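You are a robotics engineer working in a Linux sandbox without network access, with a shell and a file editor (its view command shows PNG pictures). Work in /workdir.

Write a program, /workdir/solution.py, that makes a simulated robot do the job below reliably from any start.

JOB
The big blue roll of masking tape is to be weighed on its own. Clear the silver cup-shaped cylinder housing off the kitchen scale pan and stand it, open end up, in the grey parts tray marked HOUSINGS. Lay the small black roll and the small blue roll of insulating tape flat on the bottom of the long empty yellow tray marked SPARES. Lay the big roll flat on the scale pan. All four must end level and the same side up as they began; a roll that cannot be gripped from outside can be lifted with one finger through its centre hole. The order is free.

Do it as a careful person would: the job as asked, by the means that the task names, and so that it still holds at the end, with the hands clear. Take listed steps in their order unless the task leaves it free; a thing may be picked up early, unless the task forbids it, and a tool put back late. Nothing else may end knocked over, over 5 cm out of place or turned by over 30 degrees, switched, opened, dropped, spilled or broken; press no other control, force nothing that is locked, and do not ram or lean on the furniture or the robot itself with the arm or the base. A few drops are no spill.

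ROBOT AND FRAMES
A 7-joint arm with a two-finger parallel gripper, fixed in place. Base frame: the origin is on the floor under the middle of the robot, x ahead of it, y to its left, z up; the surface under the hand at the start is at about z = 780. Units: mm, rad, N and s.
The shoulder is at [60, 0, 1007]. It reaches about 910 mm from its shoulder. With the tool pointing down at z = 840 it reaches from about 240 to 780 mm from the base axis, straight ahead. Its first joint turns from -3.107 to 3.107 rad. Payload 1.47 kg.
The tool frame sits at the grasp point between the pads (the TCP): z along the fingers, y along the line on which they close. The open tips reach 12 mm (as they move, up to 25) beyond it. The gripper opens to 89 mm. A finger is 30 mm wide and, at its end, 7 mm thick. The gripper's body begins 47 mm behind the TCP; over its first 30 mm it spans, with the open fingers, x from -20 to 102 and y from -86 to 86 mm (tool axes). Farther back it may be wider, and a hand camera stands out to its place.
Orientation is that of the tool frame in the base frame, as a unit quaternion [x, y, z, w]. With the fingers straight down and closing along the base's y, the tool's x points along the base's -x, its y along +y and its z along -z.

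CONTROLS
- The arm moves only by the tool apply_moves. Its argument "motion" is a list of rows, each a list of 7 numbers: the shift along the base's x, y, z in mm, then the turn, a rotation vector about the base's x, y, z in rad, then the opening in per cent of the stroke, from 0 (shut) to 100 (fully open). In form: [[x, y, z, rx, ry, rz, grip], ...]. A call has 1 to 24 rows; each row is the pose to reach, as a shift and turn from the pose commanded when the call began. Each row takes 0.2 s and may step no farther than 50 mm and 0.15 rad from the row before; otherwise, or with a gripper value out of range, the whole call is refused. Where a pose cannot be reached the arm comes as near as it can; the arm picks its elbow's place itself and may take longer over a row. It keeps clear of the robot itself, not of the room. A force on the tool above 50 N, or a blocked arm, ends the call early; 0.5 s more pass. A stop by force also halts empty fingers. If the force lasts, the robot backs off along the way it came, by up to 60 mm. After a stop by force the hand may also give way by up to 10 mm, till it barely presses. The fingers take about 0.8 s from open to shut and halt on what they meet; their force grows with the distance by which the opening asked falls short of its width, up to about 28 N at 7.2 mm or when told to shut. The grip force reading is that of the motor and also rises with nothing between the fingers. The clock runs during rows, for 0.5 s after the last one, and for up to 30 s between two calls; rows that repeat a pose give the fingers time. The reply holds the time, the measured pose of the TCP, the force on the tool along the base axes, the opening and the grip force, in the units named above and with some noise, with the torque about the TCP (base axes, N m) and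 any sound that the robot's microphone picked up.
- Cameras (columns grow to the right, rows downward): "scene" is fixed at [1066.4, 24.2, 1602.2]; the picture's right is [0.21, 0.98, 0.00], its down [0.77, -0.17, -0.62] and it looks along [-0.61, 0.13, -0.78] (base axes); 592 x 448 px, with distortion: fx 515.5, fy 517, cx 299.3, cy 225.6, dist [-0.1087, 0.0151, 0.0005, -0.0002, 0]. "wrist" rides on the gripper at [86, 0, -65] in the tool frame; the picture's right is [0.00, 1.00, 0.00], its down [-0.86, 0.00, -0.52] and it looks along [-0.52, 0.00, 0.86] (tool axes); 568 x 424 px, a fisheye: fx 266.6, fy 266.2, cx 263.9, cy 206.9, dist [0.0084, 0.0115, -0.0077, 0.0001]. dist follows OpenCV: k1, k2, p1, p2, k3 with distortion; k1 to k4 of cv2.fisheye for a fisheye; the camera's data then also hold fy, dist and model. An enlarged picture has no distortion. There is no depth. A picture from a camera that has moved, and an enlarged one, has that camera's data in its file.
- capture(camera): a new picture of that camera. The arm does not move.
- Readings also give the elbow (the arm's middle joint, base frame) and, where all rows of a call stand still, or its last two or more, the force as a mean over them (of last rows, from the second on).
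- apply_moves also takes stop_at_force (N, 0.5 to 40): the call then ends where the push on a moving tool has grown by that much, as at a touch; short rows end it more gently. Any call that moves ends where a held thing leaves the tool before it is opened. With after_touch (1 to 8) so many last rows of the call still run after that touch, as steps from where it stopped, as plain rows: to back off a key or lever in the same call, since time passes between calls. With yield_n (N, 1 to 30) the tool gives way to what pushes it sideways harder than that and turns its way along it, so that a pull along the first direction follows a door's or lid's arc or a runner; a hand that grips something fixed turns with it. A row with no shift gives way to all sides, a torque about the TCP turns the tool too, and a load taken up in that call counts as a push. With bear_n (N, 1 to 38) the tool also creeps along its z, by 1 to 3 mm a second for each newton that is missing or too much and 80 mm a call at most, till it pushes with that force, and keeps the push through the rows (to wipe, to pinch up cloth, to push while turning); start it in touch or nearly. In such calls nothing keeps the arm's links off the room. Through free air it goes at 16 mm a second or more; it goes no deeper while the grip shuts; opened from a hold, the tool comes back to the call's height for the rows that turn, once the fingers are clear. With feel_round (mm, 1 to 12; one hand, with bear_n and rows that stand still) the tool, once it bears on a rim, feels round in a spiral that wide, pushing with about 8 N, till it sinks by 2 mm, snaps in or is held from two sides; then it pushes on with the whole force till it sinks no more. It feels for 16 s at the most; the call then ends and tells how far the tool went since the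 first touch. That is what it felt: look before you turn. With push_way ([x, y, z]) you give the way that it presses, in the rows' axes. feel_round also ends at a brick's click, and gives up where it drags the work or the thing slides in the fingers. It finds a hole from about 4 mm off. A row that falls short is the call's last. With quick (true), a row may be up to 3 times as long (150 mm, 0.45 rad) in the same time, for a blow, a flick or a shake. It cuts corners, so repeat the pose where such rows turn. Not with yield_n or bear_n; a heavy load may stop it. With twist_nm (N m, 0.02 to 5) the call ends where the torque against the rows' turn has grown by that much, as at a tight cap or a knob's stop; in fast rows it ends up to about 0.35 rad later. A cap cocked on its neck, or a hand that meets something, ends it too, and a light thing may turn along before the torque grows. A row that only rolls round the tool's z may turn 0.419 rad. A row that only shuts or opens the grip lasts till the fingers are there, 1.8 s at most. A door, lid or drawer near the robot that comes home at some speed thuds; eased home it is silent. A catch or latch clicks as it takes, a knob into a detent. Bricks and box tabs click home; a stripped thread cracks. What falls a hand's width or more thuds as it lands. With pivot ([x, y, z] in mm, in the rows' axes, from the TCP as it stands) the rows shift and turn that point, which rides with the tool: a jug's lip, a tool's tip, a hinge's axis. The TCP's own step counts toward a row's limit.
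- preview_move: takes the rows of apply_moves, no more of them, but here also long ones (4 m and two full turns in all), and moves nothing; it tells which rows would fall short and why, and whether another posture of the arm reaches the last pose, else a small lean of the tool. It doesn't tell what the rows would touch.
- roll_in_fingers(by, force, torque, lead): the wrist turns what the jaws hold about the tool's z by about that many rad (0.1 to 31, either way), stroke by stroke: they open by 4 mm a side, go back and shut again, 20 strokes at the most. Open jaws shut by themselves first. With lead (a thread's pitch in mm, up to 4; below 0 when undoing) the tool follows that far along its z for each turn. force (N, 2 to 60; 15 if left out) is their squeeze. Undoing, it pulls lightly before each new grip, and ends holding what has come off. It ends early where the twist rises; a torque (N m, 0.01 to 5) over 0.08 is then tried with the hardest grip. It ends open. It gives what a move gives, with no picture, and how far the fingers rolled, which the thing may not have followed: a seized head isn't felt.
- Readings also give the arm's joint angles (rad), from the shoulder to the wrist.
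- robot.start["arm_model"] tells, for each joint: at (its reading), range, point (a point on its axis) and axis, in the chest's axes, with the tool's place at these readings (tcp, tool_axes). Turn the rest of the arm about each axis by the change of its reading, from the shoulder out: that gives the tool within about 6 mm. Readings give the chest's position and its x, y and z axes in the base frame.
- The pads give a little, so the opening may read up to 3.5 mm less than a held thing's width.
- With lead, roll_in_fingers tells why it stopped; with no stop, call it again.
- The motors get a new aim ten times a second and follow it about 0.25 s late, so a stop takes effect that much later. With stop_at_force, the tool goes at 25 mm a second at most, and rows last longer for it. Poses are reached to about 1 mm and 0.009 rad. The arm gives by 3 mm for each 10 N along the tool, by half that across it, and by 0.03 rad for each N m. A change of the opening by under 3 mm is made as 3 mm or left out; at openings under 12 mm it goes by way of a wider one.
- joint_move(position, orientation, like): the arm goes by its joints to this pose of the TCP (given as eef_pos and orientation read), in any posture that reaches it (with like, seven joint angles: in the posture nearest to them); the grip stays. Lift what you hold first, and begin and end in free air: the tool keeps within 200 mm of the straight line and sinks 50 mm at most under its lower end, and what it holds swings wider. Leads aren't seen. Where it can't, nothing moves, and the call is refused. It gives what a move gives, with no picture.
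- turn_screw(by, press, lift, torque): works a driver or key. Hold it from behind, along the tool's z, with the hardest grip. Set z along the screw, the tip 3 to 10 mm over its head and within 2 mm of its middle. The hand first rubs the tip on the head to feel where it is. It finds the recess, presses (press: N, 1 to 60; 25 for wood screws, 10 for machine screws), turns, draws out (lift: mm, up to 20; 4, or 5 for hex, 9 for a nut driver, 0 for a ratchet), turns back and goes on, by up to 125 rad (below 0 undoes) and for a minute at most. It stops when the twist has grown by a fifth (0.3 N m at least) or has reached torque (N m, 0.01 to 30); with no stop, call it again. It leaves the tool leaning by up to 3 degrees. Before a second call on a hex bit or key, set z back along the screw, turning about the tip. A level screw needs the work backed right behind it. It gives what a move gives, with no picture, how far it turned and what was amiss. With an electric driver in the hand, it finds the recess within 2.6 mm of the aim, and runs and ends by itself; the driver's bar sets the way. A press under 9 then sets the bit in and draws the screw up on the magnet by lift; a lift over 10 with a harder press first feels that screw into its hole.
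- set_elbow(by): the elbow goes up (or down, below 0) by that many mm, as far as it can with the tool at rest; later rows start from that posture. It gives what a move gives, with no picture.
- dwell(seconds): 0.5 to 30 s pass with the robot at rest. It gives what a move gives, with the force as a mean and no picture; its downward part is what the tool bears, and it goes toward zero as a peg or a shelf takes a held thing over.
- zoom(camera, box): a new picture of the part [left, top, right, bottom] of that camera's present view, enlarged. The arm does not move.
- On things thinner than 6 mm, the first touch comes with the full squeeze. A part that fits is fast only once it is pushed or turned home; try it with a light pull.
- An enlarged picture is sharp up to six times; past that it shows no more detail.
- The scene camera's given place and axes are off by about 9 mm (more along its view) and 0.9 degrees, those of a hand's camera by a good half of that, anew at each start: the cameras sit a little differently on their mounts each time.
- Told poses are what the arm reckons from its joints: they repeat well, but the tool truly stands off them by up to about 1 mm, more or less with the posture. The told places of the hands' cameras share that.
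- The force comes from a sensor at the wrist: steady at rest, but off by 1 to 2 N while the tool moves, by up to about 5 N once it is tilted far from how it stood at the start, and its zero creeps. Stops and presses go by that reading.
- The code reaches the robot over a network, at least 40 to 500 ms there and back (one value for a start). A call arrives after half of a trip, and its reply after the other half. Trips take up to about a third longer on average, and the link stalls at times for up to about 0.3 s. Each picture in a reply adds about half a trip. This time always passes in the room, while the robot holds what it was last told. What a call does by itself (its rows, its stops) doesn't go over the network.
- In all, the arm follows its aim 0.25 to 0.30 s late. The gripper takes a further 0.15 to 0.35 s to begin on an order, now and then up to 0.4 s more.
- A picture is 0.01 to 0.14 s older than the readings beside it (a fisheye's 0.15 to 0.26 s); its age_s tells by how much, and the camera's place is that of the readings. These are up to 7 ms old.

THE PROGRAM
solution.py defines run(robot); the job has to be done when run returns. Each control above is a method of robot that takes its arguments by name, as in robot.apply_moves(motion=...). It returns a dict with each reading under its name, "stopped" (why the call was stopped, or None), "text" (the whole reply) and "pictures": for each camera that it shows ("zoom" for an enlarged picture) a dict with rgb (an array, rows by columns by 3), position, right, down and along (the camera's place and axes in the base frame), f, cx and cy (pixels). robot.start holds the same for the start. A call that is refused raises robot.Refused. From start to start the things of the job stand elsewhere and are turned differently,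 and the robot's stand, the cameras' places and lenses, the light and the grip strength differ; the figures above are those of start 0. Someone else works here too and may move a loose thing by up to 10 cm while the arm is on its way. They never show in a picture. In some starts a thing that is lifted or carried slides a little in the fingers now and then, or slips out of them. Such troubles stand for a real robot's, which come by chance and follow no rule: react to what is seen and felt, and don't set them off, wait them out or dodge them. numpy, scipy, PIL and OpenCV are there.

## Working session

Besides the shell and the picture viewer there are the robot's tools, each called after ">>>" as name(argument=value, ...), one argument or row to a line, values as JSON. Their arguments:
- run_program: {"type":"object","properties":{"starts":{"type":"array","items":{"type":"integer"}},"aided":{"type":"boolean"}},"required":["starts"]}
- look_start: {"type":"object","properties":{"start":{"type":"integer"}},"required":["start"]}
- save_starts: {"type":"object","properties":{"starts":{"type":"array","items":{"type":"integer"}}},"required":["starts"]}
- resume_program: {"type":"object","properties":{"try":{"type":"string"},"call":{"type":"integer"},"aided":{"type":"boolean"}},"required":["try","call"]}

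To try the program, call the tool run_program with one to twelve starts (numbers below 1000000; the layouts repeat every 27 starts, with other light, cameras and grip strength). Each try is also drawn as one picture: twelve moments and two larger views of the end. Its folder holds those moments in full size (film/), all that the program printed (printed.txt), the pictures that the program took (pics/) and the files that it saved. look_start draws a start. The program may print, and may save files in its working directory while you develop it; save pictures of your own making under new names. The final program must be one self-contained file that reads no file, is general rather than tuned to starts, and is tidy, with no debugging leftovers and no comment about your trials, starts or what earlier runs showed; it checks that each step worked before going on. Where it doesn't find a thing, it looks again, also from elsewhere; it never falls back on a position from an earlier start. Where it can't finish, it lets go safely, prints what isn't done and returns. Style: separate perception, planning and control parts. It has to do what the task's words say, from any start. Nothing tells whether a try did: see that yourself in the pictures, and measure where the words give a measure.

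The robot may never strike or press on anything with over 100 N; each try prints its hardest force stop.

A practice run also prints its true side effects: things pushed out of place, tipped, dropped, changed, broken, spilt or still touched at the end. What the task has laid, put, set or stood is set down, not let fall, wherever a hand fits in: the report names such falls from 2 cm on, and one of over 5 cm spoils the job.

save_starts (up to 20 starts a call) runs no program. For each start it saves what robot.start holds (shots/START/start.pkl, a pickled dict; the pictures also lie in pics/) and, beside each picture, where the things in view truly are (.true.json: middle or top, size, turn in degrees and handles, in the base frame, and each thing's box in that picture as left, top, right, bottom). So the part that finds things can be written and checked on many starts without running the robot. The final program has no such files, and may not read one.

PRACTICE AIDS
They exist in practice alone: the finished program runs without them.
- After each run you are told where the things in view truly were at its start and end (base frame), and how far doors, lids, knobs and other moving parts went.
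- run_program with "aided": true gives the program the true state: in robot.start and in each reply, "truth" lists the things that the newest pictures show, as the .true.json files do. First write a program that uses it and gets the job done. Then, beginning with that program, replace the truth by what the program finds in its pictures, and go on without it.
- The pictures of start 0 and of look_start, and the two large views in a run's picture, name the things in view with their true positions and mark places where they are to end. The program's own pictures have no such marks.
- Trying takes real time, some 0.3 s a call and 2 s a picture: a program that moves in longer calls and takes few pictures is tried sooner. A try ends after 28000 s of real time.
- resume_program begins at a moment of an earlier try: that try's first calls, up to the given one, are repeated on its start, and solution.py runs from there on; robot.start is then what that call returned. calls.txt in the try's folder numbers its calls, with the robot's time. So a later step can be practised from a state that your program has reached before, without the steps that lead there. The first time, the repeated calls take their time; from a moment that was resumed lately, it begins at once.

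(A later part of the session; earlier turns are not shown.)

```bash
cd /workdir; cat src/e_job.py; cat dev/dbg_tail.py dev/drop_tail.py dev/log_tail.py
```

```text
# ========================================================================================= job

class Lookout:
    """Takes the camera to where it is needed and keeps the world up to date with what it shows."""

    def __init__(self, arm, world, start):
        self.arm, self.world = arm, world
        self.camera = Camera(cast=View(start["pictures"]["wrist"], start, Camera()).room_warmth)

    def look(self):
        return View(*self.arm.picture(), self.camera)

    def look_over(self, xy, height, twist):
        self.arm.travel(look_pose(xy, height, twist), STROKE)
        return self.look()

    def note(self, kind, fit):
        if fit:
            self.world[kind] = thing_at(kind, fit.face)
        return fit is not None

    def spot(self, view, kind, around, within):
        return self.note(kind, find(view, kind, around, within, self.world.floor_at))

    def note_neighbours(self, view, xy, but=None):
        for kind in (*GOALS, DARK_HOUSING):
            last_seen = self.world.get(kind, self.world.get(HOUSINGS))
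            if kind is not but and last_seen and length(last_seen.xy - xy) < SIGHT[CLOSE_LOOK]:
                self.spot(view, kind, xy, SIGHT[HOVER])

    def calibrate(self):
        """Measure the camera's error on its mount by viewing the big roll from three sides."""
        for xy, height, twist in search_looks(None):
            fits = [find_level_round(self.look_over(xy, height, twist), BIG, xy, SIGHT[height])]
            for _ in range(3 if fits[0] else 0):
                place = [fit for fit in fits if fit][-1].face.origin[:2]
                for pose in calibration_poses(place):
                    self.arm.travel(pose)
                    fits.append(find_level_round(self.look(), BIG, place, SIGHT[HOVER]))
                if all(fits[-3:]):
                    mount, spread = fit_mount(fits[-3:], BENCH + BIG.height)
                    if spread < 1.0:
                        self.camera.mount = mount
                        return self.spot(fits[-1].trace.view, BIG, place, SIGHT[HOVER])
        raise Setback(f"the {BIG.name} was not found")

    def survey(self):
        """Look along the bench till each thing of the job has been seen."""
        for xy, height, twist in search_looks(None):
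            unseen = [kind for kind in (SCALE, HOUSINGS, SPARES, *GOALS) if kind not in self.world]
            if not unseen:
                return
            view = self.look_over(xy, height, twist)
            for kind in unseen:
                self.spot(view, kind, xy, SIGHT[height])

    def locate(self, kind):
        """Look at a thing and its neighbours from close above, searching for it if need be."""
        for xy, height, twist in search_looks(self.world.get(kind)):
            view = self.look_over(xy, height, twist)
            if not self.spot(view, kind, xy, SIGHT[height]):
                continue
            found = self.world[kind].xy
            if height != CLOSE_LOOK or length(found - xy) > 30:
                view = self.look_over(found, CLOSE_LOOK, twist)
                if not self.spot(view, kind, found, SIGHT[CLOSE_LOOK]):
                    continue
            self.note_neighbours(view, found, but=kind)
            return view
        self.world.pop(kind, None)
        raise Setback(f"the {kind.name} was not found")


class Handler:
    """Picks a thing up, carries it and sets it down, checking each step by sight or touch."""

    LEAST_DEPTH = 9.0

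    def __init__(self, arm, world, lookout, planner):
        self.arm, self.world, self.lookout, self.planner = arm, world, lookout, planner
        self.hold = None
        self.picked_at = None

    def transfer(self, kind):
        self.lookout.locate(GOALS[kind])
        goal = self.planner.goal_of(kind)
        if kind.grip_width < 2 * kind.radius:
            self._grip_wall(kind)
        else:
            self._grip_outside(kind)
        self.picked_at = self.arm.pose
        self._lift()
        self._deliver(goal)
        if not self.lookout.spot(self.lookout.look(), kind, self.world[kind].xy, SIGHT[HOVER]):
            self.lookout.locate(kind)

    def back_off(self):
        """Put what is still held back where it came from, and take the hand clear."""
        if self.hold and self.arm.grips(self.hold.kind.grip_width):
            self.arm.move(*self.planner.route(self.hold, self.arm.pose, self.picked_at), step=30.0)
            self._lower(BENCH)
        self._let_go()

    def _hover(self, kind, plan):
        """Bring the open fingers over the thing, follow it till it lies still, and give the grip to take."""
        lies_still = False
        for _ in range(7):
            grip = plan()
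            self.arm.travel(grip.pose.at_height(max(HOVER, grip.pose.position[2] + 45)), grip.opening)
            if lies_still:
                return grip.pose
            expected, view = self.world[kind].xy, self.lookout.look()
            if self.lookout.spot(view, kind, expected, SIGHT[HOVER]):
                self.lookout.note_neighbours(view, expected, but=kind)
            else:
                self.lookout.locate(kind)
            lies_still = length(self.world[kind].xy - expected) < 4
        raise Setback("it does not lie still")

    def _blocked(self, pose):
        self.planner.blocked_poses.append(pose)
        return Setback("the fingers met something on their way down")

    def _grip_outside(self, kind):
        lean = self.planner.preview_place(kind, self.arm.pose).pose.lean
        pose = self._hover(kind, lambda: self.planner.outside_grip(kind, lean, self.arm.pose))
        if not self.arm.feel_down_to(pose.position[2], step=4.0):
            if self.arm.pose.position[2] > pose.position[2] + 3:
                raise self._blocked(pose)
            self.arm.move(self.arm.pose.shifted(UP * TIP_GAP))
        expected, view = self.world[kind], self.lookout.look()
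        if view.faces(expected):
            seen = self.lookout.note(kind, find_between_fingers(view, expected, pose))
            if not seen or abs((self.world[kind].xy - expected.xy) @ direction(pose.heading)) > 7:
                raise Setback("it is no longer between the fingers")
        if not self.arm.shut_on(kind.grip_width):
            raise Setback("the fingers did not shut on it")
        self.hold = Hold.of(self.world[kind], self.arm.measured_pose)
        self.hold.middle[1] = 0.0

    def _grip_wall(self, kind):
        """If the inner finger lands on a roll in the hole, draw the wall away from that roll by its top edge first."""
        pose = self._hover(kind, lambda: self.planner.wall_grip(kind, self.arm.pose))
        roll = self.world[kind]
        top = wall_top(roll, pose.position[:2])
        self.arm.feel_down_to(pose.position[2])
        if 3 < top - self.arm.tip_height < self.LEAST_DEPTH + 1:
            outward = pose.position[:2] - roll.xy
            drag = np.array([*outward, 0]) * WALL_DRAG / length(outward)
            self.arm.move(pose.at_height(self.arm.pose.position[2] + 2))
            if not self.arm.shut_on(kind.grip_width):
                raise Setback("the fingers did not shut on its edge")
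            self.arm.move(self.arm.pose.shifted(drag), step=3.0)
            self.arm.loosen(by=5.0)
            roll.middle = roll.middle + drag
            self.arm.feel_down_to(pose.position[2], step=2.0)
        if top - self.arm.tip_height < self.LEAST_DEPTH + 1:
            raise self._blocked(pose)
        self.arm.move(self.arm.pose.shifted(UP))
        if not self.arm.shut_on(kind.grip_width):
            raise Setback("the fingers did not shut on its wall")
        self.hold = Hold.of(roll, self.arm.measured_pose)

    def _feel_hold(self):
        if not self.arm.grips(self.hold.kind.grip_width) or self.hold.depth < 0:
            raise Setback("it slipped out of the fingers")

    def _see_hold(self):
        """Measure how the thing now sits in the fingers; gives the view, with the thing blanked out."""
        view, pose = self.lookout.look(), self.arm.measured_pose
        fit = view.faces(self.hold.thing(pose)) and find_between_fingers(view, self.hold.thing(pose), pose)
        if fit:
            self.hold = Hold.of(thing_at(self.hold.kind, fit.face), pose)
        self._feel_hold()
        view.hide_round(self.hold.thing(pose))
        return view

    def _carry(self, *legs, step=30.0):
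        if not self.arm.move(*legs, step=step):
            self._see_hold()
            raise Setback("the hand was stopped on its way")

    def _lift(self):
        depth = self.hold.depth
        self._carry(self.planner.raised(self.hold, self.arm.pose), step=10.0)
        self._see_hold()
        if self.hold.kind is not BIG and self.hold.depth < min(self.LEAST_DEPTH, depth - 4):
            raise Setback("it slid down the fingers")

    def _deliver(self, goal):
        for _ in range(5):
            self._carry_over(goal)
            if self._goal_has_moved(goal, self._see_hold()):
                continue
            pose = self._carry_over(goal)
            floor = self.world[goal].floor if goal else BENCH
            self._lower(floor)
            self._feel_hold()
            thing = self.hold.thing(self.arm.measured_pose)
            if thing.foot < floor + 8:
                if thing.tilt > 0.1:
                    self.arm.feel_down_to(pose.position[2], force=12.0, step=2.0)
                self._let_go()
                return
            self.planner.blocked_poses.append(pose)
        raise Setback("it could not be set down")

    def _carry_over(self, goal):
        pose = self.planner.place(self.hold, goal, self.arm.pose).pose
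        self._carry(*self.planner.route(self.hold, self.arm.pose, pose))
        return pose

    def _goal_has_moved(self, goal, view):
        if goal is None:
            return False
        before = self.world[goal]
        if not self.lookout.note(goal, find_box_again(view, before, SIGHT[HOVER])):
            raise Setback(f"the {goal.name} is no longer there")
        self.lookout.note_neighbours(view, self.world[goal].xy, but=self.hold.kind)
        return length(self.world[goal].xy - before.xy) > 6

    def _lower(self, floor):
        self.arm.feel_down_to(floor + tip_reach(self.arm.opening) - 3, force=3.0, step=2.3)

    def _let_go(self):
        if self.hold:
            self.world[self.hold.kind] = self.hold.thing(self.arm.measured_pose)
        self.hold = None
        self.arm.loosen()
        self.arm.rise_to(HOVER)


class Job:
    """Moves whatever is not yet in its place, till a look at all the places shows the job done."""

    TRIES = 7  # for each thing

    def __init__(self, robot):
        self.arm, self.world = Arm(robot), World()
        self.planner = Planner(self.world)
        self.lookout = Lookout(self.arm, self.world, robot.start)
        self.handler = Handler(self.arm, self.world, self.lookout, self.planner)
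        self.tries_left = dict.fromkeys(GOALS, self.TRIES)

    def run(self):
        self.lookout.calibrate()
        self.lookout.survey()
        self.planner.spare_place = self.world[BIG].xy.copy()
        while self._open_kinds():
            while self._open_kinds():
                self._work_on(self._open_kinds()[0])
            self._inspect()

    def finish(self):
        with suppress(Setback):
            self.handler.back_off()
            self.arm.travel(look_pose(self.arm.pose.position[:2], WIDE_LOOK, LOOK_TWISTS[0]), STROKE)
        undone = [kind for kind in GOALS if not self.world.is_done(kind)]
        for kind in undone:
            print(f"Not done: the {kind.name} does not lie level in its place ({GOALS[kind].name}).")
        if not undone:
            print("Done: all four things lie level in their places.")

    def _open_kinds(self):
        return [kind for kind in GOALS if self.tries_left[kind] > 0 and not self.world.is_done(kind)]

    def _work_on(self, wanted):
        self.tries_left[wanted] -= 1
        kind = wanted
        try:
            if wanted not in self.world:
                self.lookout.locate(wanted)
            kind = self.planner.first_to_move(wanted, self.arm.pose)
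            self.handler.transfer(kind)
        except Setback as setback:
            print(f"The {kind.name}: {setback}.")
            self.handler.back_off()
            self._look_for(kind)

    def _look_for(self, kind):
        try:
            return self.lookout.locate(kind)
        except Setback as setback:
            print(f"The search failed: {setback}.")
            return None

    def _inspect(self):
        for goal in (SPARES, HOUSINGS, SCALE):
            view = self._look_for(goal)
            for kind in GOALS:
                if view and GOALS[kind] is goal and not self.lookout.spot(view, kind, self.world[goal].xy, SIGHT[HOVER]):
                    self._look_for(kind)


def run(robot):
    job = Job(robot)
    try:
        job.run()
    except (Setback, robot.Refused) as reason:
        print(f"Cannot go on: {reason}.")
    finally:
        job.finish()

TAG=[None]
_NOTES=[]
def _wrap(cls,name,after=None):
    f=getattr(cls,name)
    def g(s,*a,**k):
        old=TAG[0]; TAG[0]=name+' '+' '.join(getattr(x,'name','') for x in a if hasattr(x,'name'))
        try:
            r=f(s,*a,**k)
            if after: _NOTES.append('[%d] %s: %s'%(s.arm.robot.n,TAG[0],after(s,r,*a)))
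            return r
        finally:
            TAG[0]=old
    setattr(cls,name,g)
_r=lambda x:np.round(x,1).tolist()
_wrap(Lookout,'calibrate',lambda s,r:(_r(s.camera.mount[:3]),_r(np.degrees(s.camera.mount[3:]))))
_wrap(Lookout,'survey',lambda s,r:{k.name:_r(t.xy) for k,t in s.world.items()})
_wrap(Lookout,'locate')
_wrap(Lookout,'note',lambda s,r,k,f:f and ('q%.2f sh%.2f'%(f.quality,f.shown),_r(f.face.origin),_r(np.degrees(getattr(s.world[k],'tilt',0) or getattr(s.world[k],'yaw',0)))))
_wrap(Handler,'_hover',lambda s,r,*a:(_r(r.position),'twist %.2f lean %.2f op %.0f'%(r.twist,r.lean,s.arm.opening)))
for _n in('_grip_outside','_grip_wall','_see_hold'): _wrap(Handler,_n,lambda s,r,*a:(_r(s.hold.middle),'depth %.1f tilt %.1f op %.1f'%(s.hold.depth,np.degrees(s.hold.thing(s.arm.pose).tilt),s.arm.opening)))
_wrap(Handler,'_carry_over',lambda s,r,*a:(_r(r.position),'twist %.2f lean %.2f'%(r.twist,r.lean)))
_wrap(Handler,'_lower',lambda s,r,fl:'foot-floor %.1f force %s'%(s.hold.thing(s.arm.measured_pose).foot-fl,s.arm.reading['force']))
_wrap(Handler,'back_off',lambda s,r:''); _wrap(Job,'_inspect',lambda s,r:'')
_run0=run
def run(robot):
    try: _run0(robot)
    finally: open('notes.txt','w').write('\n'.join(_NOTES)+'\n')

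DROPS={HOUSING:3,BLACK:2,BLUE:2,BIG:1}
_co=Handler._carry_over
_rng=[None]
def _drop(s,goal):
    if _rng[0] is None: _rng[0]=np.random.default_rng(int(s.arm.robot.start['pictures']['wrist']['rgb'].sum())+SEED)
    k=s.hold.kind
    if DROPS[k]>0 and s.hold.thing(s.arm.pose).tilt<.2:
        pose=s.planner.place(s.hold,goal,s.arm.pose).pose; st=s.arm.pose
        cand=[st.toward(pose,p) for p in np.linspace(0,1,80)]
        def bad(p):
            t=s.hold.thing(p)
            return any((abs(o.outside(t.xy))<k.radius*.9 and (o.kind is not SCALE or o.outside(t.xy)>-3)) if isinstance(o,Box) else o.gap(t.xy)<k.radius-3 for o in s.world.obstacles(k) if o.kind is not BUTTON)
        cand=[p for p in cand if bad(p)]
        if cand:
            DROPS[k]-=1; p=cand[_rng[0].integers(len(cand))]
            s.arm.move(*s.planner.route(s.hold,st,p),step=30); t=s.hold.thing(s.arm.pose)
            s.arm.set_opening(s.arm.opening+5); r=s.arm.robot.dwell(seconds=1.5); s.arm.set_opening(0)
            nm={HOUSING:'cylinder housing',BIG:'masking tape'}.get(k,'insulating tape')
            T=[x for x in r['truth'] if x['name']==nm][int(k is BLUE)]
            print('  [%d] DROP'%s.arm.robot.n,k.name,np.round(t.middle),'->',T['centre'],T['tilt'])
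            s._see_hold()
    return _co(s,goal)
Handler._carry_over=_drop
Job.TRIES=9
SEED=0


class _Log:
    def __init__(s, robot):
        s._r=robot; s.start=robot.start; s.Refused=robot.Refused; s.n=0; s.log=[s._strip('start',{},robot.start)]
    def _strip(s,name,kw,rep):
        d={k:v for k,v in rep.items() if k!='pictures'}
        d['pictures']={c:{k:v for k,v in p.items() if k!='rgb'} for c,p in rep.get('pictures',{}).items()}
        d['call']=name; d['n']=s.n; d['kw']={k:(v if k!='motion' else v[-1]) for k,v in kw.items()}; d['tag']=globals().get('TAG',[None])[0]
        return d
    def __getattr__(s,name):
        f=getattr(s._r,name)
        def g(**kw):
            s.n+=1
            rep=f(**kw); s.log.append(s._strip(name,kw,rep))
            st=rep.get('stopped')
            if st and 'as much as was asked' not in st: print('  [%d] STOP'%s.n,st[:150])
            for k in rep:
                if 'out of reach' in k or 'sound' in k or 'heard' in k: print('  [%d]'%s.n,k,rep[k])
            return rep
        return g
_run=run
def run(robot):
    import pickle
    r=_Log(robot)
    try: _run(r)
    finally: pickle.dump(r.log,open('log.pkl','wb'))
```

```bash
cd /workdir; ls runs | tail -30; cat dev/lv.py dev/show.py dev/ed.py; python3 - <<'E'
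import pickle,numpy as np,glob
for d in sorted(glob.glob('runs/010_*'))+sorted(glob.glob('runs/011_*')):
    L=pickle.load(open(d+'/log.pkl','rb'))
    J=np.array([l['joint angles'] for l in L if 'joint angles' in l])
    print(d,len(L),'J1',J[:,0].min().round(2),J[:,0].max().round(2),'J3',J[:,2].min().round(2),J[:,2].max().round(2),'J5',J[:,4].min().round(2),J[:,4].max().round(2),'J7',J[:,6].min().round(2),J[:,6].max().round(2))
E
```

```text
008_start12
008_start14
008_start16
008_start19
008_start28
008_start32
008_start4
008_start47
008_start51
008_start67
008_start8
009_start0
010_start1
010_start12
010_start14
010_start19
010_start23
010_start3
010_start4
010_start5
010_start6
010_start67
010_start7
010_start8
011_start11
011_start13
011_start15
011_start17
011_start4
011_start9
import pickle,sys,numpy as np,glob
L=pickle.load(open(glob.glob(f'runs/{sys.argv[1]}')[0]+'/log.pkl','rb'))
a,b=int(sys.argv[2]),int(sys.argv[3])
pos=None
for e in L:
    pos=e.get('eef_pos',pos)
    if a<=e['n']<=b:
        near=[(t['name'][:3],t['centre'],t['tilt']) for t in e.get('truth',[]) if 'centre' in t and ('tape' in t['name'] or 'housing' in t['name']) and np.linalg.norm(np.array(t['centre'][:2])-pos[:2])<60]
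        print(e['n'],e['call'][:7],e['tag'] if e['call']=='capture' else '',*[e.get(k,'') for k in('time','eef_pos','force','opening','gripper_force')],(e['stopped'] or '')[:60],near)
import sys
from data import *
ims=[]
for a in sys.argv[1:]:
    r,ns=a.split(':'); F=frames(glob.glob('/workdir/runs/'+r)[0])
    for n in map(int,ns.split(',')):
        f=min(F,key=lambda f:abs(f['n']-n)); ims.append(label(f['pic']['rgb'],f"{r} {f['n']} {f['tag']}",.5))
        if f['truth']: print(r,f['n'],[(t['name'][:5],t['centre'],t['tilt']) for t in f['truth'] if t['name'] in('cylinder housing','insulating tape','masking tape')])
sheet(ims,min(3,len(ims)),.8 if len(ims)>2 else 1)
def sub(path,*pairs):
    s=open(path).read()
    for a,b in zip(pairs[::2],pairs[1::2]):
        assert s.count(a)==1,(path,a,s.count(a)); s=s.replace(a,b)
    open(path,'w').write(s)
runs/010_start1 137 J1 -0.08 1.09 J3 -0.74 0.14 J5 -0.12 0.19 J7 -2.72 0.42
runs/010_start12 138 J1 0.22 1.55 J3 -1.31 -0.3 J5 -0.68 0.72 J7 -2.8 0.17
runs/010_start14 140 J1 -2.43 0.42 J3 0.5 2.46 J5 -0.81 0.78 J7 -2.53 2.68
runs/010_start19 138 J1 -0.79 0.42 J3 0.05 0.91 J5 -0.51 0.06 J7 -2.28 2.53
runs/010_start23 166 J1 -0.7 0.64 J3 0.27 0.89 J5 -0.67 0.08 J7 -2.34 2.68
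runs/010_start3 133 J1 0.48 1.41 J3 -1.34 -0.7 J5 -0.6 0.9 J7 -2.86 0.07
runs/010_start4 390 J1 0.01 1.02 J3 -0.54 0.09 J5 -0.1 0.21 J7 -2.75 0.4
runs/010_start5 138 J1 -2.58 -1.5 J3 1.31 2.69 J5 -0.14 0.83 J7 -2.76 2.4
runs/010_start6 133 J1 0.32 1.29 J3 -0.89 -0.33 J5 -0.21 0.62 J7 -2.79 0.18
runs/010_start67 137 J1 -0.15 1.0 J3 -0.61 0.1 J5 -0.05 0.32 J7 -2.57 0.41
runs/010_start7 140 J1 -0.98 0.5 J3 0.07 0.91 J5 -0.6 0.07 J7 -2.26 2.72
runs/010_start8 140 J1 -0.81 0.43 J3 0.07 0.99 J5 -0.64 0.07 J7 -2.22 2.63
runs/011_start11 271 J1 -1.04 0.45 J3 0.3 0.96 J5 -0.78 0.08 J7 -2.25 2.66
runs/011_start13 763 J1 -0.12 3.07 J3 -2.28 0.18 J5 -1.28 0.56 J7 -2.91 0.42
runs/011_start15 910 J1 -0.18 3.07 J3 -2.27 0.12 J5 -1.38 0.71 J7 -2.91 0.55
runs/011_start17 412 J1 0.01 3.07 J3 -2.39 -0.38 J5 -1.52 0.95 J7 -2.9 0.06
runs/011_start4 503 J1 -0.15 3.06 J3 -2.07 0.09 J5 -1.6 0.48 J7 -2.87 0.6
runs/011_start9 453 J1 -0.02 3.07 J3 -2.08 0.12 J5 -1.4 0.9 J7 -2.87 0.4
```

```bash
cd /workdir; python3 - <<'E'
import pickle,numpy as np,glob
for d in ['runs/010_start67','runs/010_start14','runs/010_start5']:
    L=pickle.load(open(d+'/log.pkl','rb'))
    print(d)
    last=None
    for l in L:
        if l['call'] in('start','apply_moves') and l['eef_pos'][2]>890: print(l['n'],l['eef_pos'],l['joint angles'],l.get('elbow'))
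E
python3 - <<'E'
import pickle,glob
for s in range(27):
    d=pickle.load(open(f'/workdir/shots/{s}/start.pkl','rb')); print(s,d['eef_pos'],d['joint angles'],d['elbow'])
E
```

```text
runs/010_start67
0 [415.2, 335.5, 1059.4] [0.728, 0.031, 0.03, 1.738, -0.002, 1.372, -2.382] [105.0, 42.1, 1297.9]
1 [560.8, 417.5, 1019.5] [0.723, 0.73, -0.054, 0.845, 0.033, 1.573, -1.585] [238.0, 153.2, 1189.9]
4 [485.8, 374.0, 900.7] [0.641, 0.384, 0.093, 1.733, -0.042, 1.026, -2.574] [184.1, 99.0, 1259.0]
7 [485.1, 373.7, 900.1] [0.949, 0.393, -0.265, 1.738, 0.122, 1.028, -0.101] [163.9, 121.0, 1257.9]
8 [485.1, 374.3, 900.3] [1.005, 0.403, -0.33, 1.73, 0.147, 1.037, 0.407] [160.0, 126.8, 1256.9]
11 [485.1, 374.2, 965.1] [0.834, 0.326, -0.133, 1.63, 0.047, 1.185, -1.134] [161.1, 101.1, 1268.0]
14 [561.3, 417.8, 1019.8] [0.723, 0.723, -0.056, 0.857, 0.037, 1.56, -1.588] [237.1, 151.9, 1191.9]
17 [559.6, 190.3, 1019.9] [0.511, 0.199, -0.166, 1.646, 0.037, 1.302, -1.597] [158.8, 46.2, 1283.9]
20 [675.0, 55.6, 1019.6] [0.305, 0.541, -0.326, 1.176, 0.168, 1.449, -1.66] [250.0, 42.0, 1232.1]
23 [499.0, -153.0, 1020.1] [0.182, -0.051, -0.506, 1.937, -0.023, 1.248, -1.553] [95.1, -18.8, 1302.1]
26 [675.2, 20.0, 930.5] [0.291, 0.552, -0.347, 1.426, 0.19, 1.197, -1.681] [251.9, 39.0, 1231.0]
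49 [478.5, -296.4, 929.7] [-0.047, 0.209, -0.609, 1.937, 0.143, 1.031, -1.672] [162.0, -34.9, 1285.0]
73 [536.1, 138.2, 929.6] [0.367, 0.124, -0.087, 2.002, 0.009, 1.019, -1.583] [144.0, 27.2, 1290.9]
100 [478.9, -297.2, 930.0] [-0.063, 0.216, -0.595, 1.925, 0.141, 1.044, -1.669] [162.8, -36.0, 1284.0]
127 [478.5, -297.4, 930.7] [-0.15, 0.204, -0.501, 1.925, 0.113, 1.042, -1.648] [159.1, -41.0, 1285.2]
130 [674.7, 19.9, 930.5] [0.178, 0.538, -0.197, 1.421, 0.112, 1.199, -1.632] [253.0, 23.9, 1232.1]
133 [536.1, 138.1, 929.9] [0.361, 0.126, -0.084, 1.998, 0.016, 1.021, -1.576] [143.9, 27.0, 1291.1]
136 [548.6, 95.1, 1019.4] [0.305, 0.072, -0.12, 1.803, 0.016, 1.274, -1.574] [131.8, 15.9, 1294.8]
runs/010_start14
0 [463.1, -166.4, 1014.3] [-0.925, -0.159, 0.501, 2.056, 0.08, 1.227, 2.684] [79.9, 15.8, 1304.0]
1 [510.3, 111.4, 1017.2] [-0.401, -0.059, 0.628, 1.95, 0.035, 1.239, 0.78] [95.2, 18.8, 1302.2]
2 [556.8, 389.5, 1018.7] [0.176, 0.749, 0.908, 1.049, -0.569, 1.574, -1.08] [272.0, 80.1, 1200.0]
3 [561.2, 417.6, 1019.9] [0.318, 0.86, 0.892, 0.827, -0.632, 1.662, -1.337] [279.0, 115.0, 1173.2]
6 [488.0, 471.4, 900.1] [0.183, 0.927, 1.086, 1.302, -0.812, 1.37, -2.194] [295.9, 90.9, 1163.0]
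9 [487.9, 471.8, 899.5] [0.358, 0.757, 0.717, 1.323, -0.494, 1.244, 0.246] [262.9, 113.1, 1193.1]
10 [488.2, 472.2, 900.2] [0.421, 0.723, 0.614, 1.326, -0.419, 1.222, 0.728] [254.0, 120.0, 1198.0]
13 [487.1, 471.9, 964.6] [0.309, 0.775, 0.895, 1.182, -0.586, 1.44, -0.812] [265.0, 109.1, 1193.1]
16 [560.7, 417.9, 1020.2] [0.326, 0.862, 0.883, 0.815, -0.628, 1.669, -1.339] [278.0, 116.9, 1171.9]
19 [559.0, 189.2, 1020.0] [-0.565, 0.358, 1.105, 1.648, -0.33, 1.34, -1.339] [190.2, -27.0, 1273.2]
22 [674.3, 55.4, 1020.4] [-0.428, 0.661, 0.852, 1.157, -0.478, 1.518, -1.33] [265.0, -50.2, 1217.0]
25 [499.8, -153.4, 1020.5] [-1.185, -0.065, 0.826, 1.936, 0.052, 1.248, -1.611] [101.9, -1.0, 1302.0]
28 [568.6, 76.0, 930.1] [-0.778, 0.321, 1.021, 1.918, -0.312, 1.072, -1.342] [176.2, -50.9, 1276.1]
52 [481.0, -180.0, 930.4] [-1.443, 0.005, 1.037, 2.147, 0.0, 0.995, -1.574] [107.9, -21.9, 1300.1]
76 [543.4, 239.9, 930.6] [-1.826, -0.438, 2.149, 1.799, 0.4, 1.127, -1.847] [140.1, 134.0, 1260.0]
103 [481.8, -179.8, 929.8] [-1.56, 0.01, 1.159, 2.147, -0.005, 0.99, -1.571] [107.8, -24.2, 1300.2]
130 [482.0, -180.2, 929.7] [-1.716, 0.017, 1.316, 2.149, -0.019, 0.988, -1.555] [108.2, -26.0, 1300.0]
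133 [567.8, 75.7, 929.6] [-0.906, 0.414, 1.19, 1.915, -0.436, 1.107, -1.257] [182.1, -77.0, 1267.0]
136 [544.9, 241.1, 929.7] [-0.496, 0.553, 1.161, 1.777, -0.548, 1.189, -1.196] [233.9, -39.1, 1244.9]
139 [563.2, 201.6, 1020.4] [-0.585, 0.48, 1.227, 1.592, -0.457, 1.396, -1.262] [212.9, -41.8, 1259.1]
runs/010_start5
0 [531.0, -56.7, 1017.1] [-1.936, -0.873, 1.309, 1.845, 0.833, 1.588, 2.4] [184.1, 182.9, 1205.8]
1 [545.0, 169.0, 1019.0] [-1.627, -0.476, 1.702, 1.721, 0.482, 1.379, 0.553] [120.0, 136.8, 1264.0]
2 [559.6, 395.0, 1020.1] [-2.094, -0.71, 2.443, 1.009, 0.431, 1.55, -1.536] [199.8, 175.0, 1203.1]
3 [561.5, 417.0, 1019.9] [-2.154, -0.794, 2.496, 0.843, 0.44, 1.611, -1.74] [217.1, 181.9, 1182.1]
6 [484.0, 424.1, 900.7] [-1.998, -0.538, 2.686, 1.559, 0.258, 1.107, -2.759] [159.9, 163.8, 1234.1]
9 [484.0, 424.1, 899.9] [-1.672, -0.7, 2.215, 1.541, 0.585, 1.199, -0.36] [123.1, 207.0, 1211.0]
10 [483.6, 424.6, 899.6] [-1.627, -0.744, 2.136, 1.534, 0.651, 1.227, 0.124] [117.0, 216.1, 1204.1]
13 [484.1, 424.9, 965.1] [-1.792, -0.56, 2.374, 1.44, 0.393, 1.292, -1.333] [137.0, 174.9, 1234.9]
16 [560.7, 417.3, 1020.3] [-2.147, -0.801, 2.473, 0.838, 0.463, 1.62, -1.749] [217.9, 183.1, 1181.1]
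19 [558.5, 189.1, 1020.2] [-1.991, -0.286, 2.229, 1.649, 0.239, 1.321, -1.735] [144.0, 87.0, 1279.0]
22 [675.2, 56.4, 1020.9] [-2.524, -0.677, 2.255, 1.147, 0.513, 1.532, -1.829] [254.0, 87.9, 1214.1]
25 [499.1, -152.8, 1019.9] [-2.213, 0.14, 1.941, 1.941, -0.136, 1.251, -1.466] [86.0, -47.1, 1299.9]
28 [675.1, 70.8, 930.6] [-2.44, -0.709, 2.279, 1.382, 0.543, 1.293, -1.873] [250.8, 109.3, 1207.1]
51 [512.5, -145.2, 929.8] [-2.135, -0.283, 1.74, 2.073, 0.328, 1.045, -1.815] [152.3, 49.0, 1286.0]
74 [541.0, 190.1, 930.0] [-1.738, -0.419, 1.979, 1.895, 0.424, 1.112, -1.871] [130.9, 128.1, 1265.9]
101 [512.2, -144.1, 930.5] [-2.142, -0.276, 1.749, 2.07, 0.318, 1.051, -1.813] [150.9, 46.9, 1285.9]
128 [512.9, -143.5, 929.7] [-2.129, -0.276, 1.744, 2.075, 0.314, 1.038, -1.812] [150.9, 48.1, 1286.0]
131 [675.3, 70.2, 930.8] [-2.405, -0.737, 2.218, 1.379, 0.579, 1.307, -1.894] [251.0, 117.0, 1203.0]
134 [540.4, 190.0, 930.2] [-1.847, -0.332, 2.126, 1.908, 0.318, 1.075, -1.799] [136.1, 105.1, 1275.0]
137 [556.6, 148.3, 1019.8] [-1.862, -0.283, 2.018, 1.714, 0.26, 1.314, -1.761] [135.0, 85.0, 1281.9]
0 [461.2, 40.8, 1098.8] [1.646, -0.778, -1.011, 1.874, -0.646, 1.714, -2.452] [118.1, -182.1, 1235.0]
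1 [405.3, 329.6, 1051.8] [0.759, -0.007, 0.003, 1.806, 0.0, 1.344, -2.379] [96.0, 35.1, 1300.1]
2 [455.0, -84.6, 1042.2] [-0.714, -0.286, 0.44, 2.091, 0.126, 1.312, 2.819] [47.0, 41.0, 1301.0]
3 [390.3, -36.9, 1075.2] [1.176, -0.899, -0.798, 2.149, -0.599, 1.688, -2.613] [15.0, -205.2, 1218.2]
4 [388.4, 251.6, 1073.2] [0.716, -0.222, -0.054, 1.97, -0.012, 1.393, -2.477] [52.0, -11.1, 1304.0]
5 [531.0, -56.7, 1017.1] [-1.936, -0.873, 1.309, 1.845, 0.833, 1.588, 2.4] [184.1, 182.9, 1205.8]
6 [453.5, 91.5, 1004.7] [0.977, -0.316, -0.667, 2.18, -0.206, 1.22, -2.737] [58.1, -61.1, 1298.2]
7 [416.3, -128.5, 1092.7] [-0.614, -0.344, 0.218, 2.016, 0.073, 1.461, 2.724] [25.0, 37.9, 1300.0]
8 [426.9, -178.7, 1019.5] [-0.766, -0.246, 0.283, 2.136, 0.072, 1.241, 2.628] [54.0, 25.8, 1303.0]
9 [396.2, 358.3, 1093.9] [0.794, 0.049, 0.024, 1.62, -0.002, 1.473, -2.325] [106.1, 48.0, 1296.9]
10 [434.2, -159.7, 1011.2] [-0.747, -0.248, 0.312, 2.159, 0.08, 1.22, 2.669] [54.0, 28.1, 1303.2]
11 [432.4, -166.5, 1013.2] [-0.754, -0.246, 0.302, 2.154, 0.077, 1.223, 2.656] [54.0, 27.0, 1303.0]
12 [392.0, 1.9, 1077.4] [1.429, -1.009, -0.819, 2.128, -0.682, 1.782, -2.398] [65.9, -231.9, 1194.3]
13 [442.2, 299.3, 1017.5] [0.611, 0.026, 0.054, 1.866, -0.002, 1.25, -2.477] [106.8, 37.1, 1299.0]
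14 [463.1, -166.4, 1014.3] [-0.925, -0.159, 0.501, 2.056, 0.08, 1.227, 2.684] [79.9, 15.8, 1304.0]
15 [396.2, 248.5, 1097.1] [0.698, -0.201, -0.054, 1.881, -0.012, 1.459, -2.494] [56.0, -6.9, 1305.1]
16 [447.9, 118.1, 1006.0] [1.368, -0.429, -0.925, 2.164, -0.356, 1.264, -2.536] [82.0, -100.1, 1286.9]
17 [420.5, 58.9, 1097.5] [1.452, -0.731, -0.855, 2.002, -0.531, 1.66, -2.447] [78.9, -172.9, 1248.0]
18 [422.4, 2.7, 1084.4] [1.344, -0.799, -0.873, 2.046, -0.583, 1.662, -2.552] [56.9, -191.0, 1236.0]
19 [403.9, -226.6, 1097.9] [-0.733, -0.225, 0.131, 1.901, 0.03, 1.461, 2.532] [54.0, 14.8, 1304.1]
20 [441.4, -223.4, 1040.4] [-0.62, -0.126, 0.084, 1.967, 0.01, 1.3, 2.604] [75.0, -4.8, 1303.9]
21 [397.8, -32.1, 1052.1] [1.23, -0.934, -0.852, 2.196, -0.651, 1.653, -2.569] [25.1, -216.1, 1209.1]
22 [396.9, 144.7, 1055.9] [1.258, -0.517, -0.667, 2.152, -0.314, 1.417, -2.435] [57.1, -114.0, 1281.9]
23 [423.9, -150.4, 1032.1] [-0.705, -0.3, 0.274, 2.149, 0.084, 1.283, 2.676] [39.9, 36.0, 1302.0]
24 [409.7, 44.1, 1055.5] [1.407, -0.836, -0.864, 2.161, -0.6, 1.597, -2.419] [67.1, -198.9, 1228.9]
25 [424.8, 324.4, 1025.5] [0.688, 0.031, 0.04, 1.836, -0.002, 1.272, -2.414] [106.0, 40.8, 1298.1]
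26 [383.6, -79.5, 1096.2] [-0.609, -0.508, 0.271, 2.126, 0.131, 1.51, 2.761] [-13.1, 68.1, 1288.0]
```

```bash
cd /workdir; cat dev/data.py; python3 - <<'E'
import pickle,numpy as np,glob
for d in sorted(glob.glob('runs/011_*'))+['runs/010_start4']:
    L=pickle.load(open(d+'/log.pkl','rb'))
    last=None
    for l in L:
        for t in l.get('truth',[]):
            if t['name']=='cylinder housing' and t.get('tilt',0)>20:
                key=(tuple(np.round(np.array(t['centre'])/5)),round(t['tilt']/5))
                if key!=last: print(d,l['n'],t); 
                last=key
E
for s in 4 9 15; do echo == $s; grep -v STOP runs/011_start$s/printed.txt | head -40; done
```

```text
import pickle,cv2,glob,numpy as np
def frames(d):
    L=pickle.load(open(d+'/log.pkl','rb')); files=sorted(glob.glob(d+'/pics/*_wrist.png'))
    out=[]; rd=None; i=0
    for e in L:
        if 'eef_pos' in e: rd=e
        if 'wrist' in e['pictures']:
            p=dict(e['pictures']['wrist']); 
            if i>=len(files): break
            p['rgb']=cv2.imread(files[i])[...,::-1].copy(); i+=1
            out.append(dict(pic=p,reading=rd,truth=e.get('truth'),tag=e['tag'] or 'start',n=e['n'],file=files[i-1]))
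    return out
def sheet(ims,cols,scale,path='/workdir/dev/v.png'):
    ims=[cv2.resize(i,None,fx=scale,fy=scale,interpolation=cv2.INTER_AREA if scale<1 else cv2.INTER_CUBIC) for i in ims]
    while len(ims)%cols: ims.append(np.zeros_like(ims[0]))
    cv2.imwrite(path,np.vstack([np.hstack(ims[i:i+cols]) for i in range(0,len(ims),cols)])[...,::-1])
def label(im,t,s=.6):
    im=np.ascontiguousarray(im).copy(); cv2.putText(im,t,(4,int(28*s)),0,s,(255,255,0),1 if s<.6 else 2); return im
def world(F):
    """adds f['w']: name -> (centre, yaw, tilt) from the truth"""
    w={}
    for f in F:
        first=not w; w=dict(w); tr=f['truth']
        tapes=[t for t in tr if t['name']=='insulating tape']
        for t in tr:
            n=t['name']; y=np.radians(t.get('yaw',0))
            if n=='spares tray': w['spares']=(np.array(t['top']),y,0)
            elif n=='housings tray': w['housings']=(np.array(t['top']),y,0)
            elif n=='kitchen scale pan': y+=np.pi/2; w['scale']=(np.array(t['top'])-18*np.array([np.cos(y),np.sin(y),0]),y,0)
            elif n=='masking tape': w['big']=(np.array(t['centre'])+[0,0,.4],y,t['tilt'])
        for k,t in zip(('black','blue'),tapes): w[k]=(np.array(t['centre'])+[0,0,.3],0,t['tilt'])
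        hs=[t for t in tr if t['name']=='cylinder housing']; w['housing']=(np.array(hs[0]['centre'])+[0,0,.4],0,hs[0]['tilt'])
        c,y,_=w['housings']; w['dark']=(c+[47*np.cos(y)+23*np.sin(y),47*np.sin(y)-23*np.cos(y),13.4],0,0)
        if len(hs)>1: w['dark']=(np.array(hs[1]['centre'])+[0,0,.4],0,0)
        f['w']=w
    return F
AIDED=sorted(glob.glob('/workdir/runs/00[78]_start*'))
runs/011_start11 43 {'name': 'cylinder housing', 'centre': [705.0, 202.0, 803.0], 'size': [40.0, 40.0, 25.0], 'yaw': 146.0, 'tilt': 43, 'foot_top_z': [777.0, 829.0]}
runs/011_start11 64 {'name': 'cylinder housing', 'centre': [704.0, 203.0, 835.0], 'size': [40.0, 40.0, 25.0], 'yaw': 147.0, 'tilt': 43, 'foot_top_z': [809.0, 860.0]}
runs/011_start11 65 {'name': 'cylinder housing', 'centre': [704.0, 202.0, 835.0], 'size': [40.0, 40.0, 25.0], 'yaw': 147.0, 'tilt': 43, 'foot_top_z': [809.0, 860.0]}
runs/011_start13 41 {'name': 'cylinder housing', 'centre': [642.0, 124.0, 803.0], 'size': [40.0, 40.0, 25.0], 'yaw': -85.0, 'tilt': 57, 'foot_top_z': [778.0, 829.0]}
runs/011_start15 44 {'name': 'cylinder housing', 'centre': [662.0, 227.0, 800.0], 'size': [40.0, 40.0, 25.0], 'yaw': -90.0, 'tilt': 90, 'foot_top_z': [773.0, 827.0]}
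runs/011_start17 38 {'name': 'cylinder housing', 'centre': [642.0, 222.0, 803.0], 'size': [40.0, 40.0, 25.0], 'yaw': -93.0, 'tilt': 55, 'foot_top_z': [779.0, 828.0]}
runs/011_start4 69 {'name': 'cylinder housing', 'centre': [610.0, 52.0, 800.0], 'size': [40.0, 40.0, 25.0], 'yaw': 33.0, 'tilt': 90, 'foot_top_z': [778.0, 822.0]}
runs/011_start4 70 {'name': 'cylinder housing', 'centre': [537.0, 4.0, 800.0], 'size': [40.0, 40.0, 25.0], 'yaw': -147.0, 'tilt': 90, 'foot_top_z': [776.0, 824.0]}
runs/011_start4 300 {'name': 'cylinder housing', 'centre': [541.0, 7.0, 800.0], 'size': [40.0, 40.0, 25.0], 'yaw': -146.0, 'tilt': 90, 'foot_top_z': [773.0, 827.0]}
runs/011_start4 327 {'name': 'cylinder housing', 'centre': [613.0, 54.0, 800.0], 'size': [40.0, 40.0, 25.0], 'yaw': 33.0, 'tilt': 90, 'foot_top_z': [779.0, 821.0]}
runs/011_start4 328 {'name': 'cylinder housing', 'centre': [632.0, 66.0, 800.0], 'size': [40.0, 40.0, 25.0], 'yaw': 33.0, 'tilt': 90, 'foot_top_z': [774.0, 826.0]}
runs/011_start9 41 {'name': 'cylinder housing', 'centre': [590.0, 139.0, 800.0], 'size': [40.0, 40.0, 25.0], 'yaw': -95.0, 'tilt': 90, 'foot_top_z': [772.0, 828.0]}
runs/011_start9 42 {'name': 'cylinder housing', 'centre': [590.0, 132.0, 800.0], 'size': [40.0, 40.0, 25.0], 'yaw': -95.0, 'tilt': 90, 'foot_top_z': [774.0, 826.0]}
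runs/010_start4 43 {'name': 'cylinder housing', 'centre': [645.0, 126.0, 802.0], 'size': [40.0, 40.0, 25.0], 'yaw': -123.0, 'tilt': 39, 'foot_top_z': [775.0, 830.0]}
== 4
  [43] DROP silver housing [562. 120. 841.] -> [516.0, 125.0, 810.0] 0
The silver housing: it slipped out of the fingers.
  [71] DROP silver housing [634. 107. 841.] -> [537.0, 4.0, 800.0] 90
The silver housing: it slipped out of the fingers.
The search failed: the silver housing was not found.
The silver housing: the silver housing was not found.
The search failed: the silver housing was not found.
  [244] out of reach, approached as far as the arm can row 12 (row 12: joint 1 at its end (1 is at the shoulder); short by 17.0 mm and 0.035 rad)
  [245] out of reach, approached as far as the arm can row 1 (row 1: joint 1 at its end (1 is at the shoulder); short by 7.0 mm and 0.017 rad)
The silver housing: the hand was stopped on its way.
  [246] out of reach, approached as far as the arm can row 1 (row 1: joint 1 at its end (1 is at the shoulder); short by 25.0 mm and 0.035 rad)
  [247] out of reach, approached as far as the arm can row 1 (row 1: joint 1 at its end (1 is at the shoulder); short by 11.0 mm and 0.017 rad)
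The search failed: the hand was stopped on its way.
  [248] out of reach, approached as far as the arm can row 1 (row 1: joint 1 at its end (1 is at the shoulder); short by 33.0 mm and 0.052 rad)
  [249] out of reach, approached as far as the arm can row 1 (row 1: joint 1 at its end (1 is at the shoulder); short by 11.0 mm and 0.017 rad)
The silver housing: the hand was stopped on its way.
  [250] out of reach, approached as far as the arm can row 1 (row 1: joint 1 at its end (1 is at the shoulder); short by 31.0 mm and 0.052 rad)
  [251] out of reach, approached as far as the arm can row 1 (row 1: joint 1 at its end (1 is at the shoulder); short by 11.0 mm and 0.017 rad)
The search failed: the hand was stopped on its way.
  [252] out of reach, approached as far as the arm can row 1 (row 1: joint 1 at its end (1 is at the shoulder); short by 30.0 mm and 0.052 rad)
  [253] out of reach, approached as far as the arm can row 1 (row 1: joint 1 at its end (1 is at the shoulder); short by 11.0 mm and 0.017 rad)
The silver housing: the hand was stopped on its way.
  [254] out of reach, approached as far as the arm can row 1 (row 1: joint 1 at its end (1 is at the shoulder); short by 28.0 mm and 0.052 rad)
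  [255] out of reach, approached as far as the arm can row 1 (row 1: joint 1 at its end (1 is at the shoulder); short by 12.0 mm and 0.017 rad)
The search failed: the hand was stopped on its way.
  [256] out of reach, approached as far as the arm can row 1 (row 1: joint 1 at its end (1 is at the shoulder); short by 28.0 mm and 0.052 rad)
  [257] out of reach, approached as far as the arm can row 1 (row 1: joint 1 at its end (1 is at the shoulder); short by 11.0 mm and 0.017 rad)
The silver housing: the hand was stopped on its way.
  [258] out of reach, approached as far as the arm can row 1 (row 1: joint 1 at its end (1 is at the shoulder); short by 37.0 mm and 0.07 rad)
  [259] out of reach, approached as far as the arm can row 1 (row 1: joint 1 at its end (1 is at the shoulder); short by 13.0 mm and 0.017 rad)
The search failed: the hand was stopped on its way.
  [260] out of reach, approached as far as the arm can row 1 (row 1: joint 1 at its end (1 is at the shoulder); short by 36.0 mm and 0.07 rad)
  [261] out of reach, approached as far as the arm can row 1 (row 1: joint 1 at its end (1 is at the shoulder); short by 13.0 mm and 0.017 rad)
The silver housing: the hand was stopped on its way.
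  [262] out of reach, approached as far as the arm can row 1 (row 1: joint 1 at its end (1 is at the shoulder); short by 34.0 mm and 0.052 rad)
  [263] out of reach, approached as far as the arm can row 1 (row 1: joint 1 at its end (1 is at the shoulder); short by 12.0 mm and 0.035 rad)
The search failed: the hand was stopped on its way.
  [264] out of reach, approached as far as the arm can row 1 (row 1: joint 1 at its end (1 is at the shoulder); short by 35.0 mm and 0.052 rad)
  [265] out of reach, approached as far as the arm can row 1 (row 1: joint 1 at its end (1 is at the shoulder); short by 12.0 mm and 0.035 rad)
The silver housing: the hand was stopped on its way.
== 9
  [43] DROP silver housing [605. 159. 841.] -> [590.0, 132.0, 800.0] 90
The silver housing: it slipped out of the fingers.
The search failed: the silver housing was not found.
The silver housing: the silver housing was not found.
  [162] out of reach, approached as far as the arm can row 12 (row 12: joint 1 at its end (1 is at the shoulder); short by 16.0 mm and 0.017 rad)
  [163] out of reach, approached as far as the arm can row 1 (row 1: joint 1 at its end (1 is at the shoulder); short by 8.0 mm and 0.017 rad)
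The search failed: the hand was stopped on its way.
  [164] out of reach, approached as far as the arm can row 1 (row 1: joint 1 at its end (1 is at the shoulder); short by 22.0 mm and 0.035 rad)
  [165] out of reach, approached as far as the arm can row 1 (row 1: joint 1 at its end (1 is at the shoulder); short by 9.0 mm and 0.017 rad)
The silver housing: the hand was stopped on its way.
  [166] out of reach, approached as far as the arm can row 1 (row 1: joint 1 at its end (1 is at the shoulder); short by 32.0 mm and 0.052 rad)
  [167] out of reach, approached as far as the arm can row 1 (row 1: joint 1 at its end (1 is at the shoulder); short by 11.0 mm and 0.017 rad)
The search failed: the hand was stopped on its way.
  [168] out of reach, approached as far as the arm can row 1 (row 1: joint 1 at its end (1 is at the shoulder); short by 31.0 mm and 0.052 rad)
  [169] out of reach, approached as far as the arm can row 1 (row 1: joint 1 at its end (1 is at the shoulder); short by 11.0 mm and 0.017 rad)
The silver housing: the hand was stopped on its way.
  [170] out of reach, approached as far as the arm can row 1 (row 1: joint 1 at its end (1 is at the shoulder); short by 30.0 mm and 0.052 rad)
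  [171] out of reach, approached as far as the arm can row 1 (row 1: joint 1 at its end (1 is at the shoulder); short by 12.0 mm and 0.017 rad)
The search failed: the hand was stopped on its way.
  [172] out of reach, approached as far as the arm can row 1 (row 1: joint 1 at its end (1 is at the shoulder); short by 29.0 mm and 0.052 rad)
  [173] out of reach, approached as far as the arm can row 1 (row 1: joint 1 at its end (1 is at the shoulder); short by 11.0 mm and 0.017 rad)
The silver housing: the hand was stopped on its way.
  [174] out of reach, approached as far as the arm can row 1 (row 1: joint 1 at its end (1 is at the shoulder); short by 28.0 mm and 0.052 rad)
  [175] out of reach, approached as far as the arm can row 1 (row 1: joint 1 at its end (1 is at the shoulder); short by 11.0 mm and 0.017 rad)
The search failed: the hand was stopped on its way.
  [176] out of reach, approached as far as the arm can row 1 (row 1: joint 1 at its end (1 is at the shoulder); short by 37.0 mm and 0.052 rad)
  [177] out of reach, approached as far as the arm can row 1 (row 1: joint 1 at its end (1 is at the shoulder); short by 12.0 mm and 0.017 rad)
The silver housing: the hand was stopped on its way.
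  [178] out of reach, approached as far as the arm can row 1 (row 1: joint 1 at its end (1 is at the shoulder); short by 35.0 mm and 0.052 rad)
  [179] out of reach, approached as far as the arm can row 1 (row 1: joint 1 at its end (1 is at the shoulder); short by 12.0 mm and 0.017 rad)
The search failed: the hand was stopped on its way.
  [180] out of reach, approached as far as the arm can row 1 (row 1: joint 1 at its end (1 is at the shoulder); short by 35.0 mm and 0.052 rad)
  [181] out of reach, approached as far as the arm can row 1 (row 1: joint 1 at its end (1 is at the shoulder); short by 12.0 mm and 0.017 rad)
The silver housing: the hand was stopped on its way.
  [182] out of reach, approached as far as the arm can row 1 (row 1: joint 1 at its end (1 is at the shoulder); short by 34.0 mm and 0.052 rad)
  [183] out of reach, approached as far as the arm can row 1 (row 1: joint 1 at its end (1 is at the shoulder); short by 14.0 mm and 0.035 rad)
The search failed: the hand was stopped on its way.
  [184] out of reach, approached as far as the arm can row 1 (row 1: joint 1 at its end (1 is at the shoulder); short by 33.0 mm and 0.052 rad)
  [185] out of reach, approached as far as the arm can row 1 (row 1: joint 1 at its end (1 is at the shoulder); short by 13.0 mm and 0.035 rad)
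The silver housing: the hand was stopped on its way.
== 15
  [46] DROP silver housing [634. 230. 840.] -> [662.0, 227.0, 800.0] 90
The silver housing: it slipped out of the fingers.
The search failed: the silver housing was not found.
The silver housing: the silver housing was not found.
The search failed: the silver housing was not found.
  [219] out of reach, approached as far as the arm can row 12 (row 12: joint 1 at its end (1 is at the shoulder); short by 18.0 mm and 0.035 rad)
  [220] out of reach, approached as far as the arm can row 1 (row 1: joint 1 at its end (1 is at the shoulder); short by 7.0 mm and 0.017 rad)
The silver housing: the hand was stopped on its way.
  [221] out of reach, approached as far as the arm can row 1 (row 1: joint 1 at its end (1 is at the shoulder); short by 25.0 mm and 0.035 rad)
  [222] out of reach, approached as far as the arm can row 1 (row 1: joint 1 at its end (1 is at the shoulder); short by 9.0 mm and 0.017 rad)
The search failed: the hand was stopped on its way.
  [223] out of reach, approached as far as the arm can row 1 (row 1: joint 1 at its end (1 is at the shoulder); short by 32.0 mm and 0.052 rad)
  [224] out of reach, approached as far as the arm can row 1 (row 1: joint 1 at its end (1 is at the shoulder); short by 11.0 mm and 0.017 rad)
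The silver housing: the hand was stopped on its way.
  [225] out of reach, approached as far as the arm can row 1 (row 1: joint 1 at its end (1 is at the shoulder); short by 31.0 mm and 0.052 rad)
  [226] out of reach, approached as far as the arm can row 1 (row 1: joint 1 at its end (1 is at the shoulder); short by 11.0 mm and 0.017 rad)
The search failed: the hand was stopped on its way.
  [227] out of reach, approached as far as the arm can row 1 (row 1: joint 1 at its end (1 is at the shoulder); short by 30.0 mm and 0.052 rad)
  [228] out of reach, approached as far as the arm can row 1 (row 1: joint 1 at its end (1 is at the shoulder); short by 12.0 mm and 0.017 rad)
The silver housing: the hand was stopped on its way.
  [229] out of reach, approached as far as the arm can row 1 (row 1: joint 1 at its end (1 is at the shoulder); short by 29.0 mm and 0.052 rad)
  [230] out of reach, approached as far as the arm can row 1 (row 1: joint 1 at its end (1 is at the shoulder); short by 12.0 mm and 0.017 rad)
The search failed: the hand was stopped on its way.
  [231] out of reach, approached as far as the arm can row 1 (row 1: joint 1 at its end (1 is at the shoulder); short by 27.0 mm and 0.052 rad)
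  [232] out of reach, approached as far as the arm can row 1 (row 1: joint 1 at its end (1 is at the shoulder); short by 13.0 mm and 0.017 rad)
The silver housing: the hand was stopped on its way.
  [233] out of reach, approached as far as the arm can row 1 (row 1: joint 1 at its end (1 is at the shoulder); short by 36.0 mm and 0.07 rad)
  [234] out of reach, approached as far as the arm can row 1 (row 1: joint 1 at its end (1 is at the shoulder); short by 12.0 mm and 0.017 rad)
The search failed: the hand was stopped on its way.
  [235] out of reach, approached as far as the arm can row 1 (row 1: joint 1 at its end (1 is at the shoulder); short by 35.0 mm and 0.052 rad)
  [236] out of reach, approached as far as the arm can row 1 (row 1: joint 1 at its end (1 is at the shoulder); short by 12.0 mm and 0.017 rad)
The silver housing: the hand was stopped on its way.
  [237] out of reach, approached as far as the arm can row 1 (row 1: joint 1 at its end (1 is at the shoulder); short by 34.0 mm and 0.052 rad)
  [238] out of reach, approached as far as the arm can row 1 (row 1: joint 1 at its end (1 is at the shoulder); short by 12.0 mm and 0.017 rad)
The search failed: the hand was stopped on its way.
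  [239] out of reach, approached as far as the arm can row 1 (row 1: joint 1 at its end (1 is at the shoulder); short by 33.0 mm and 0.052 rad)
  [240] out of reach, approached as far as the arm can row 1 (row 1: joint 1 at its end (1 is at the shoulder); short by 14.0 mm and 0.035 rad)
The silver housing: the hand was stopped on its way.
  [241] out of reach, approached as far as the arm can row 1 (row 1: joint 1 at its end (1 is at the shoulder); short by 33.0 mm and 0.052 rad)
  [242] out of reach, approached as far as the arm can row 1 (row 1: joint 1 at its end (1 is at the shoulder); short by 14.0 mm and 0.035 rad)
```

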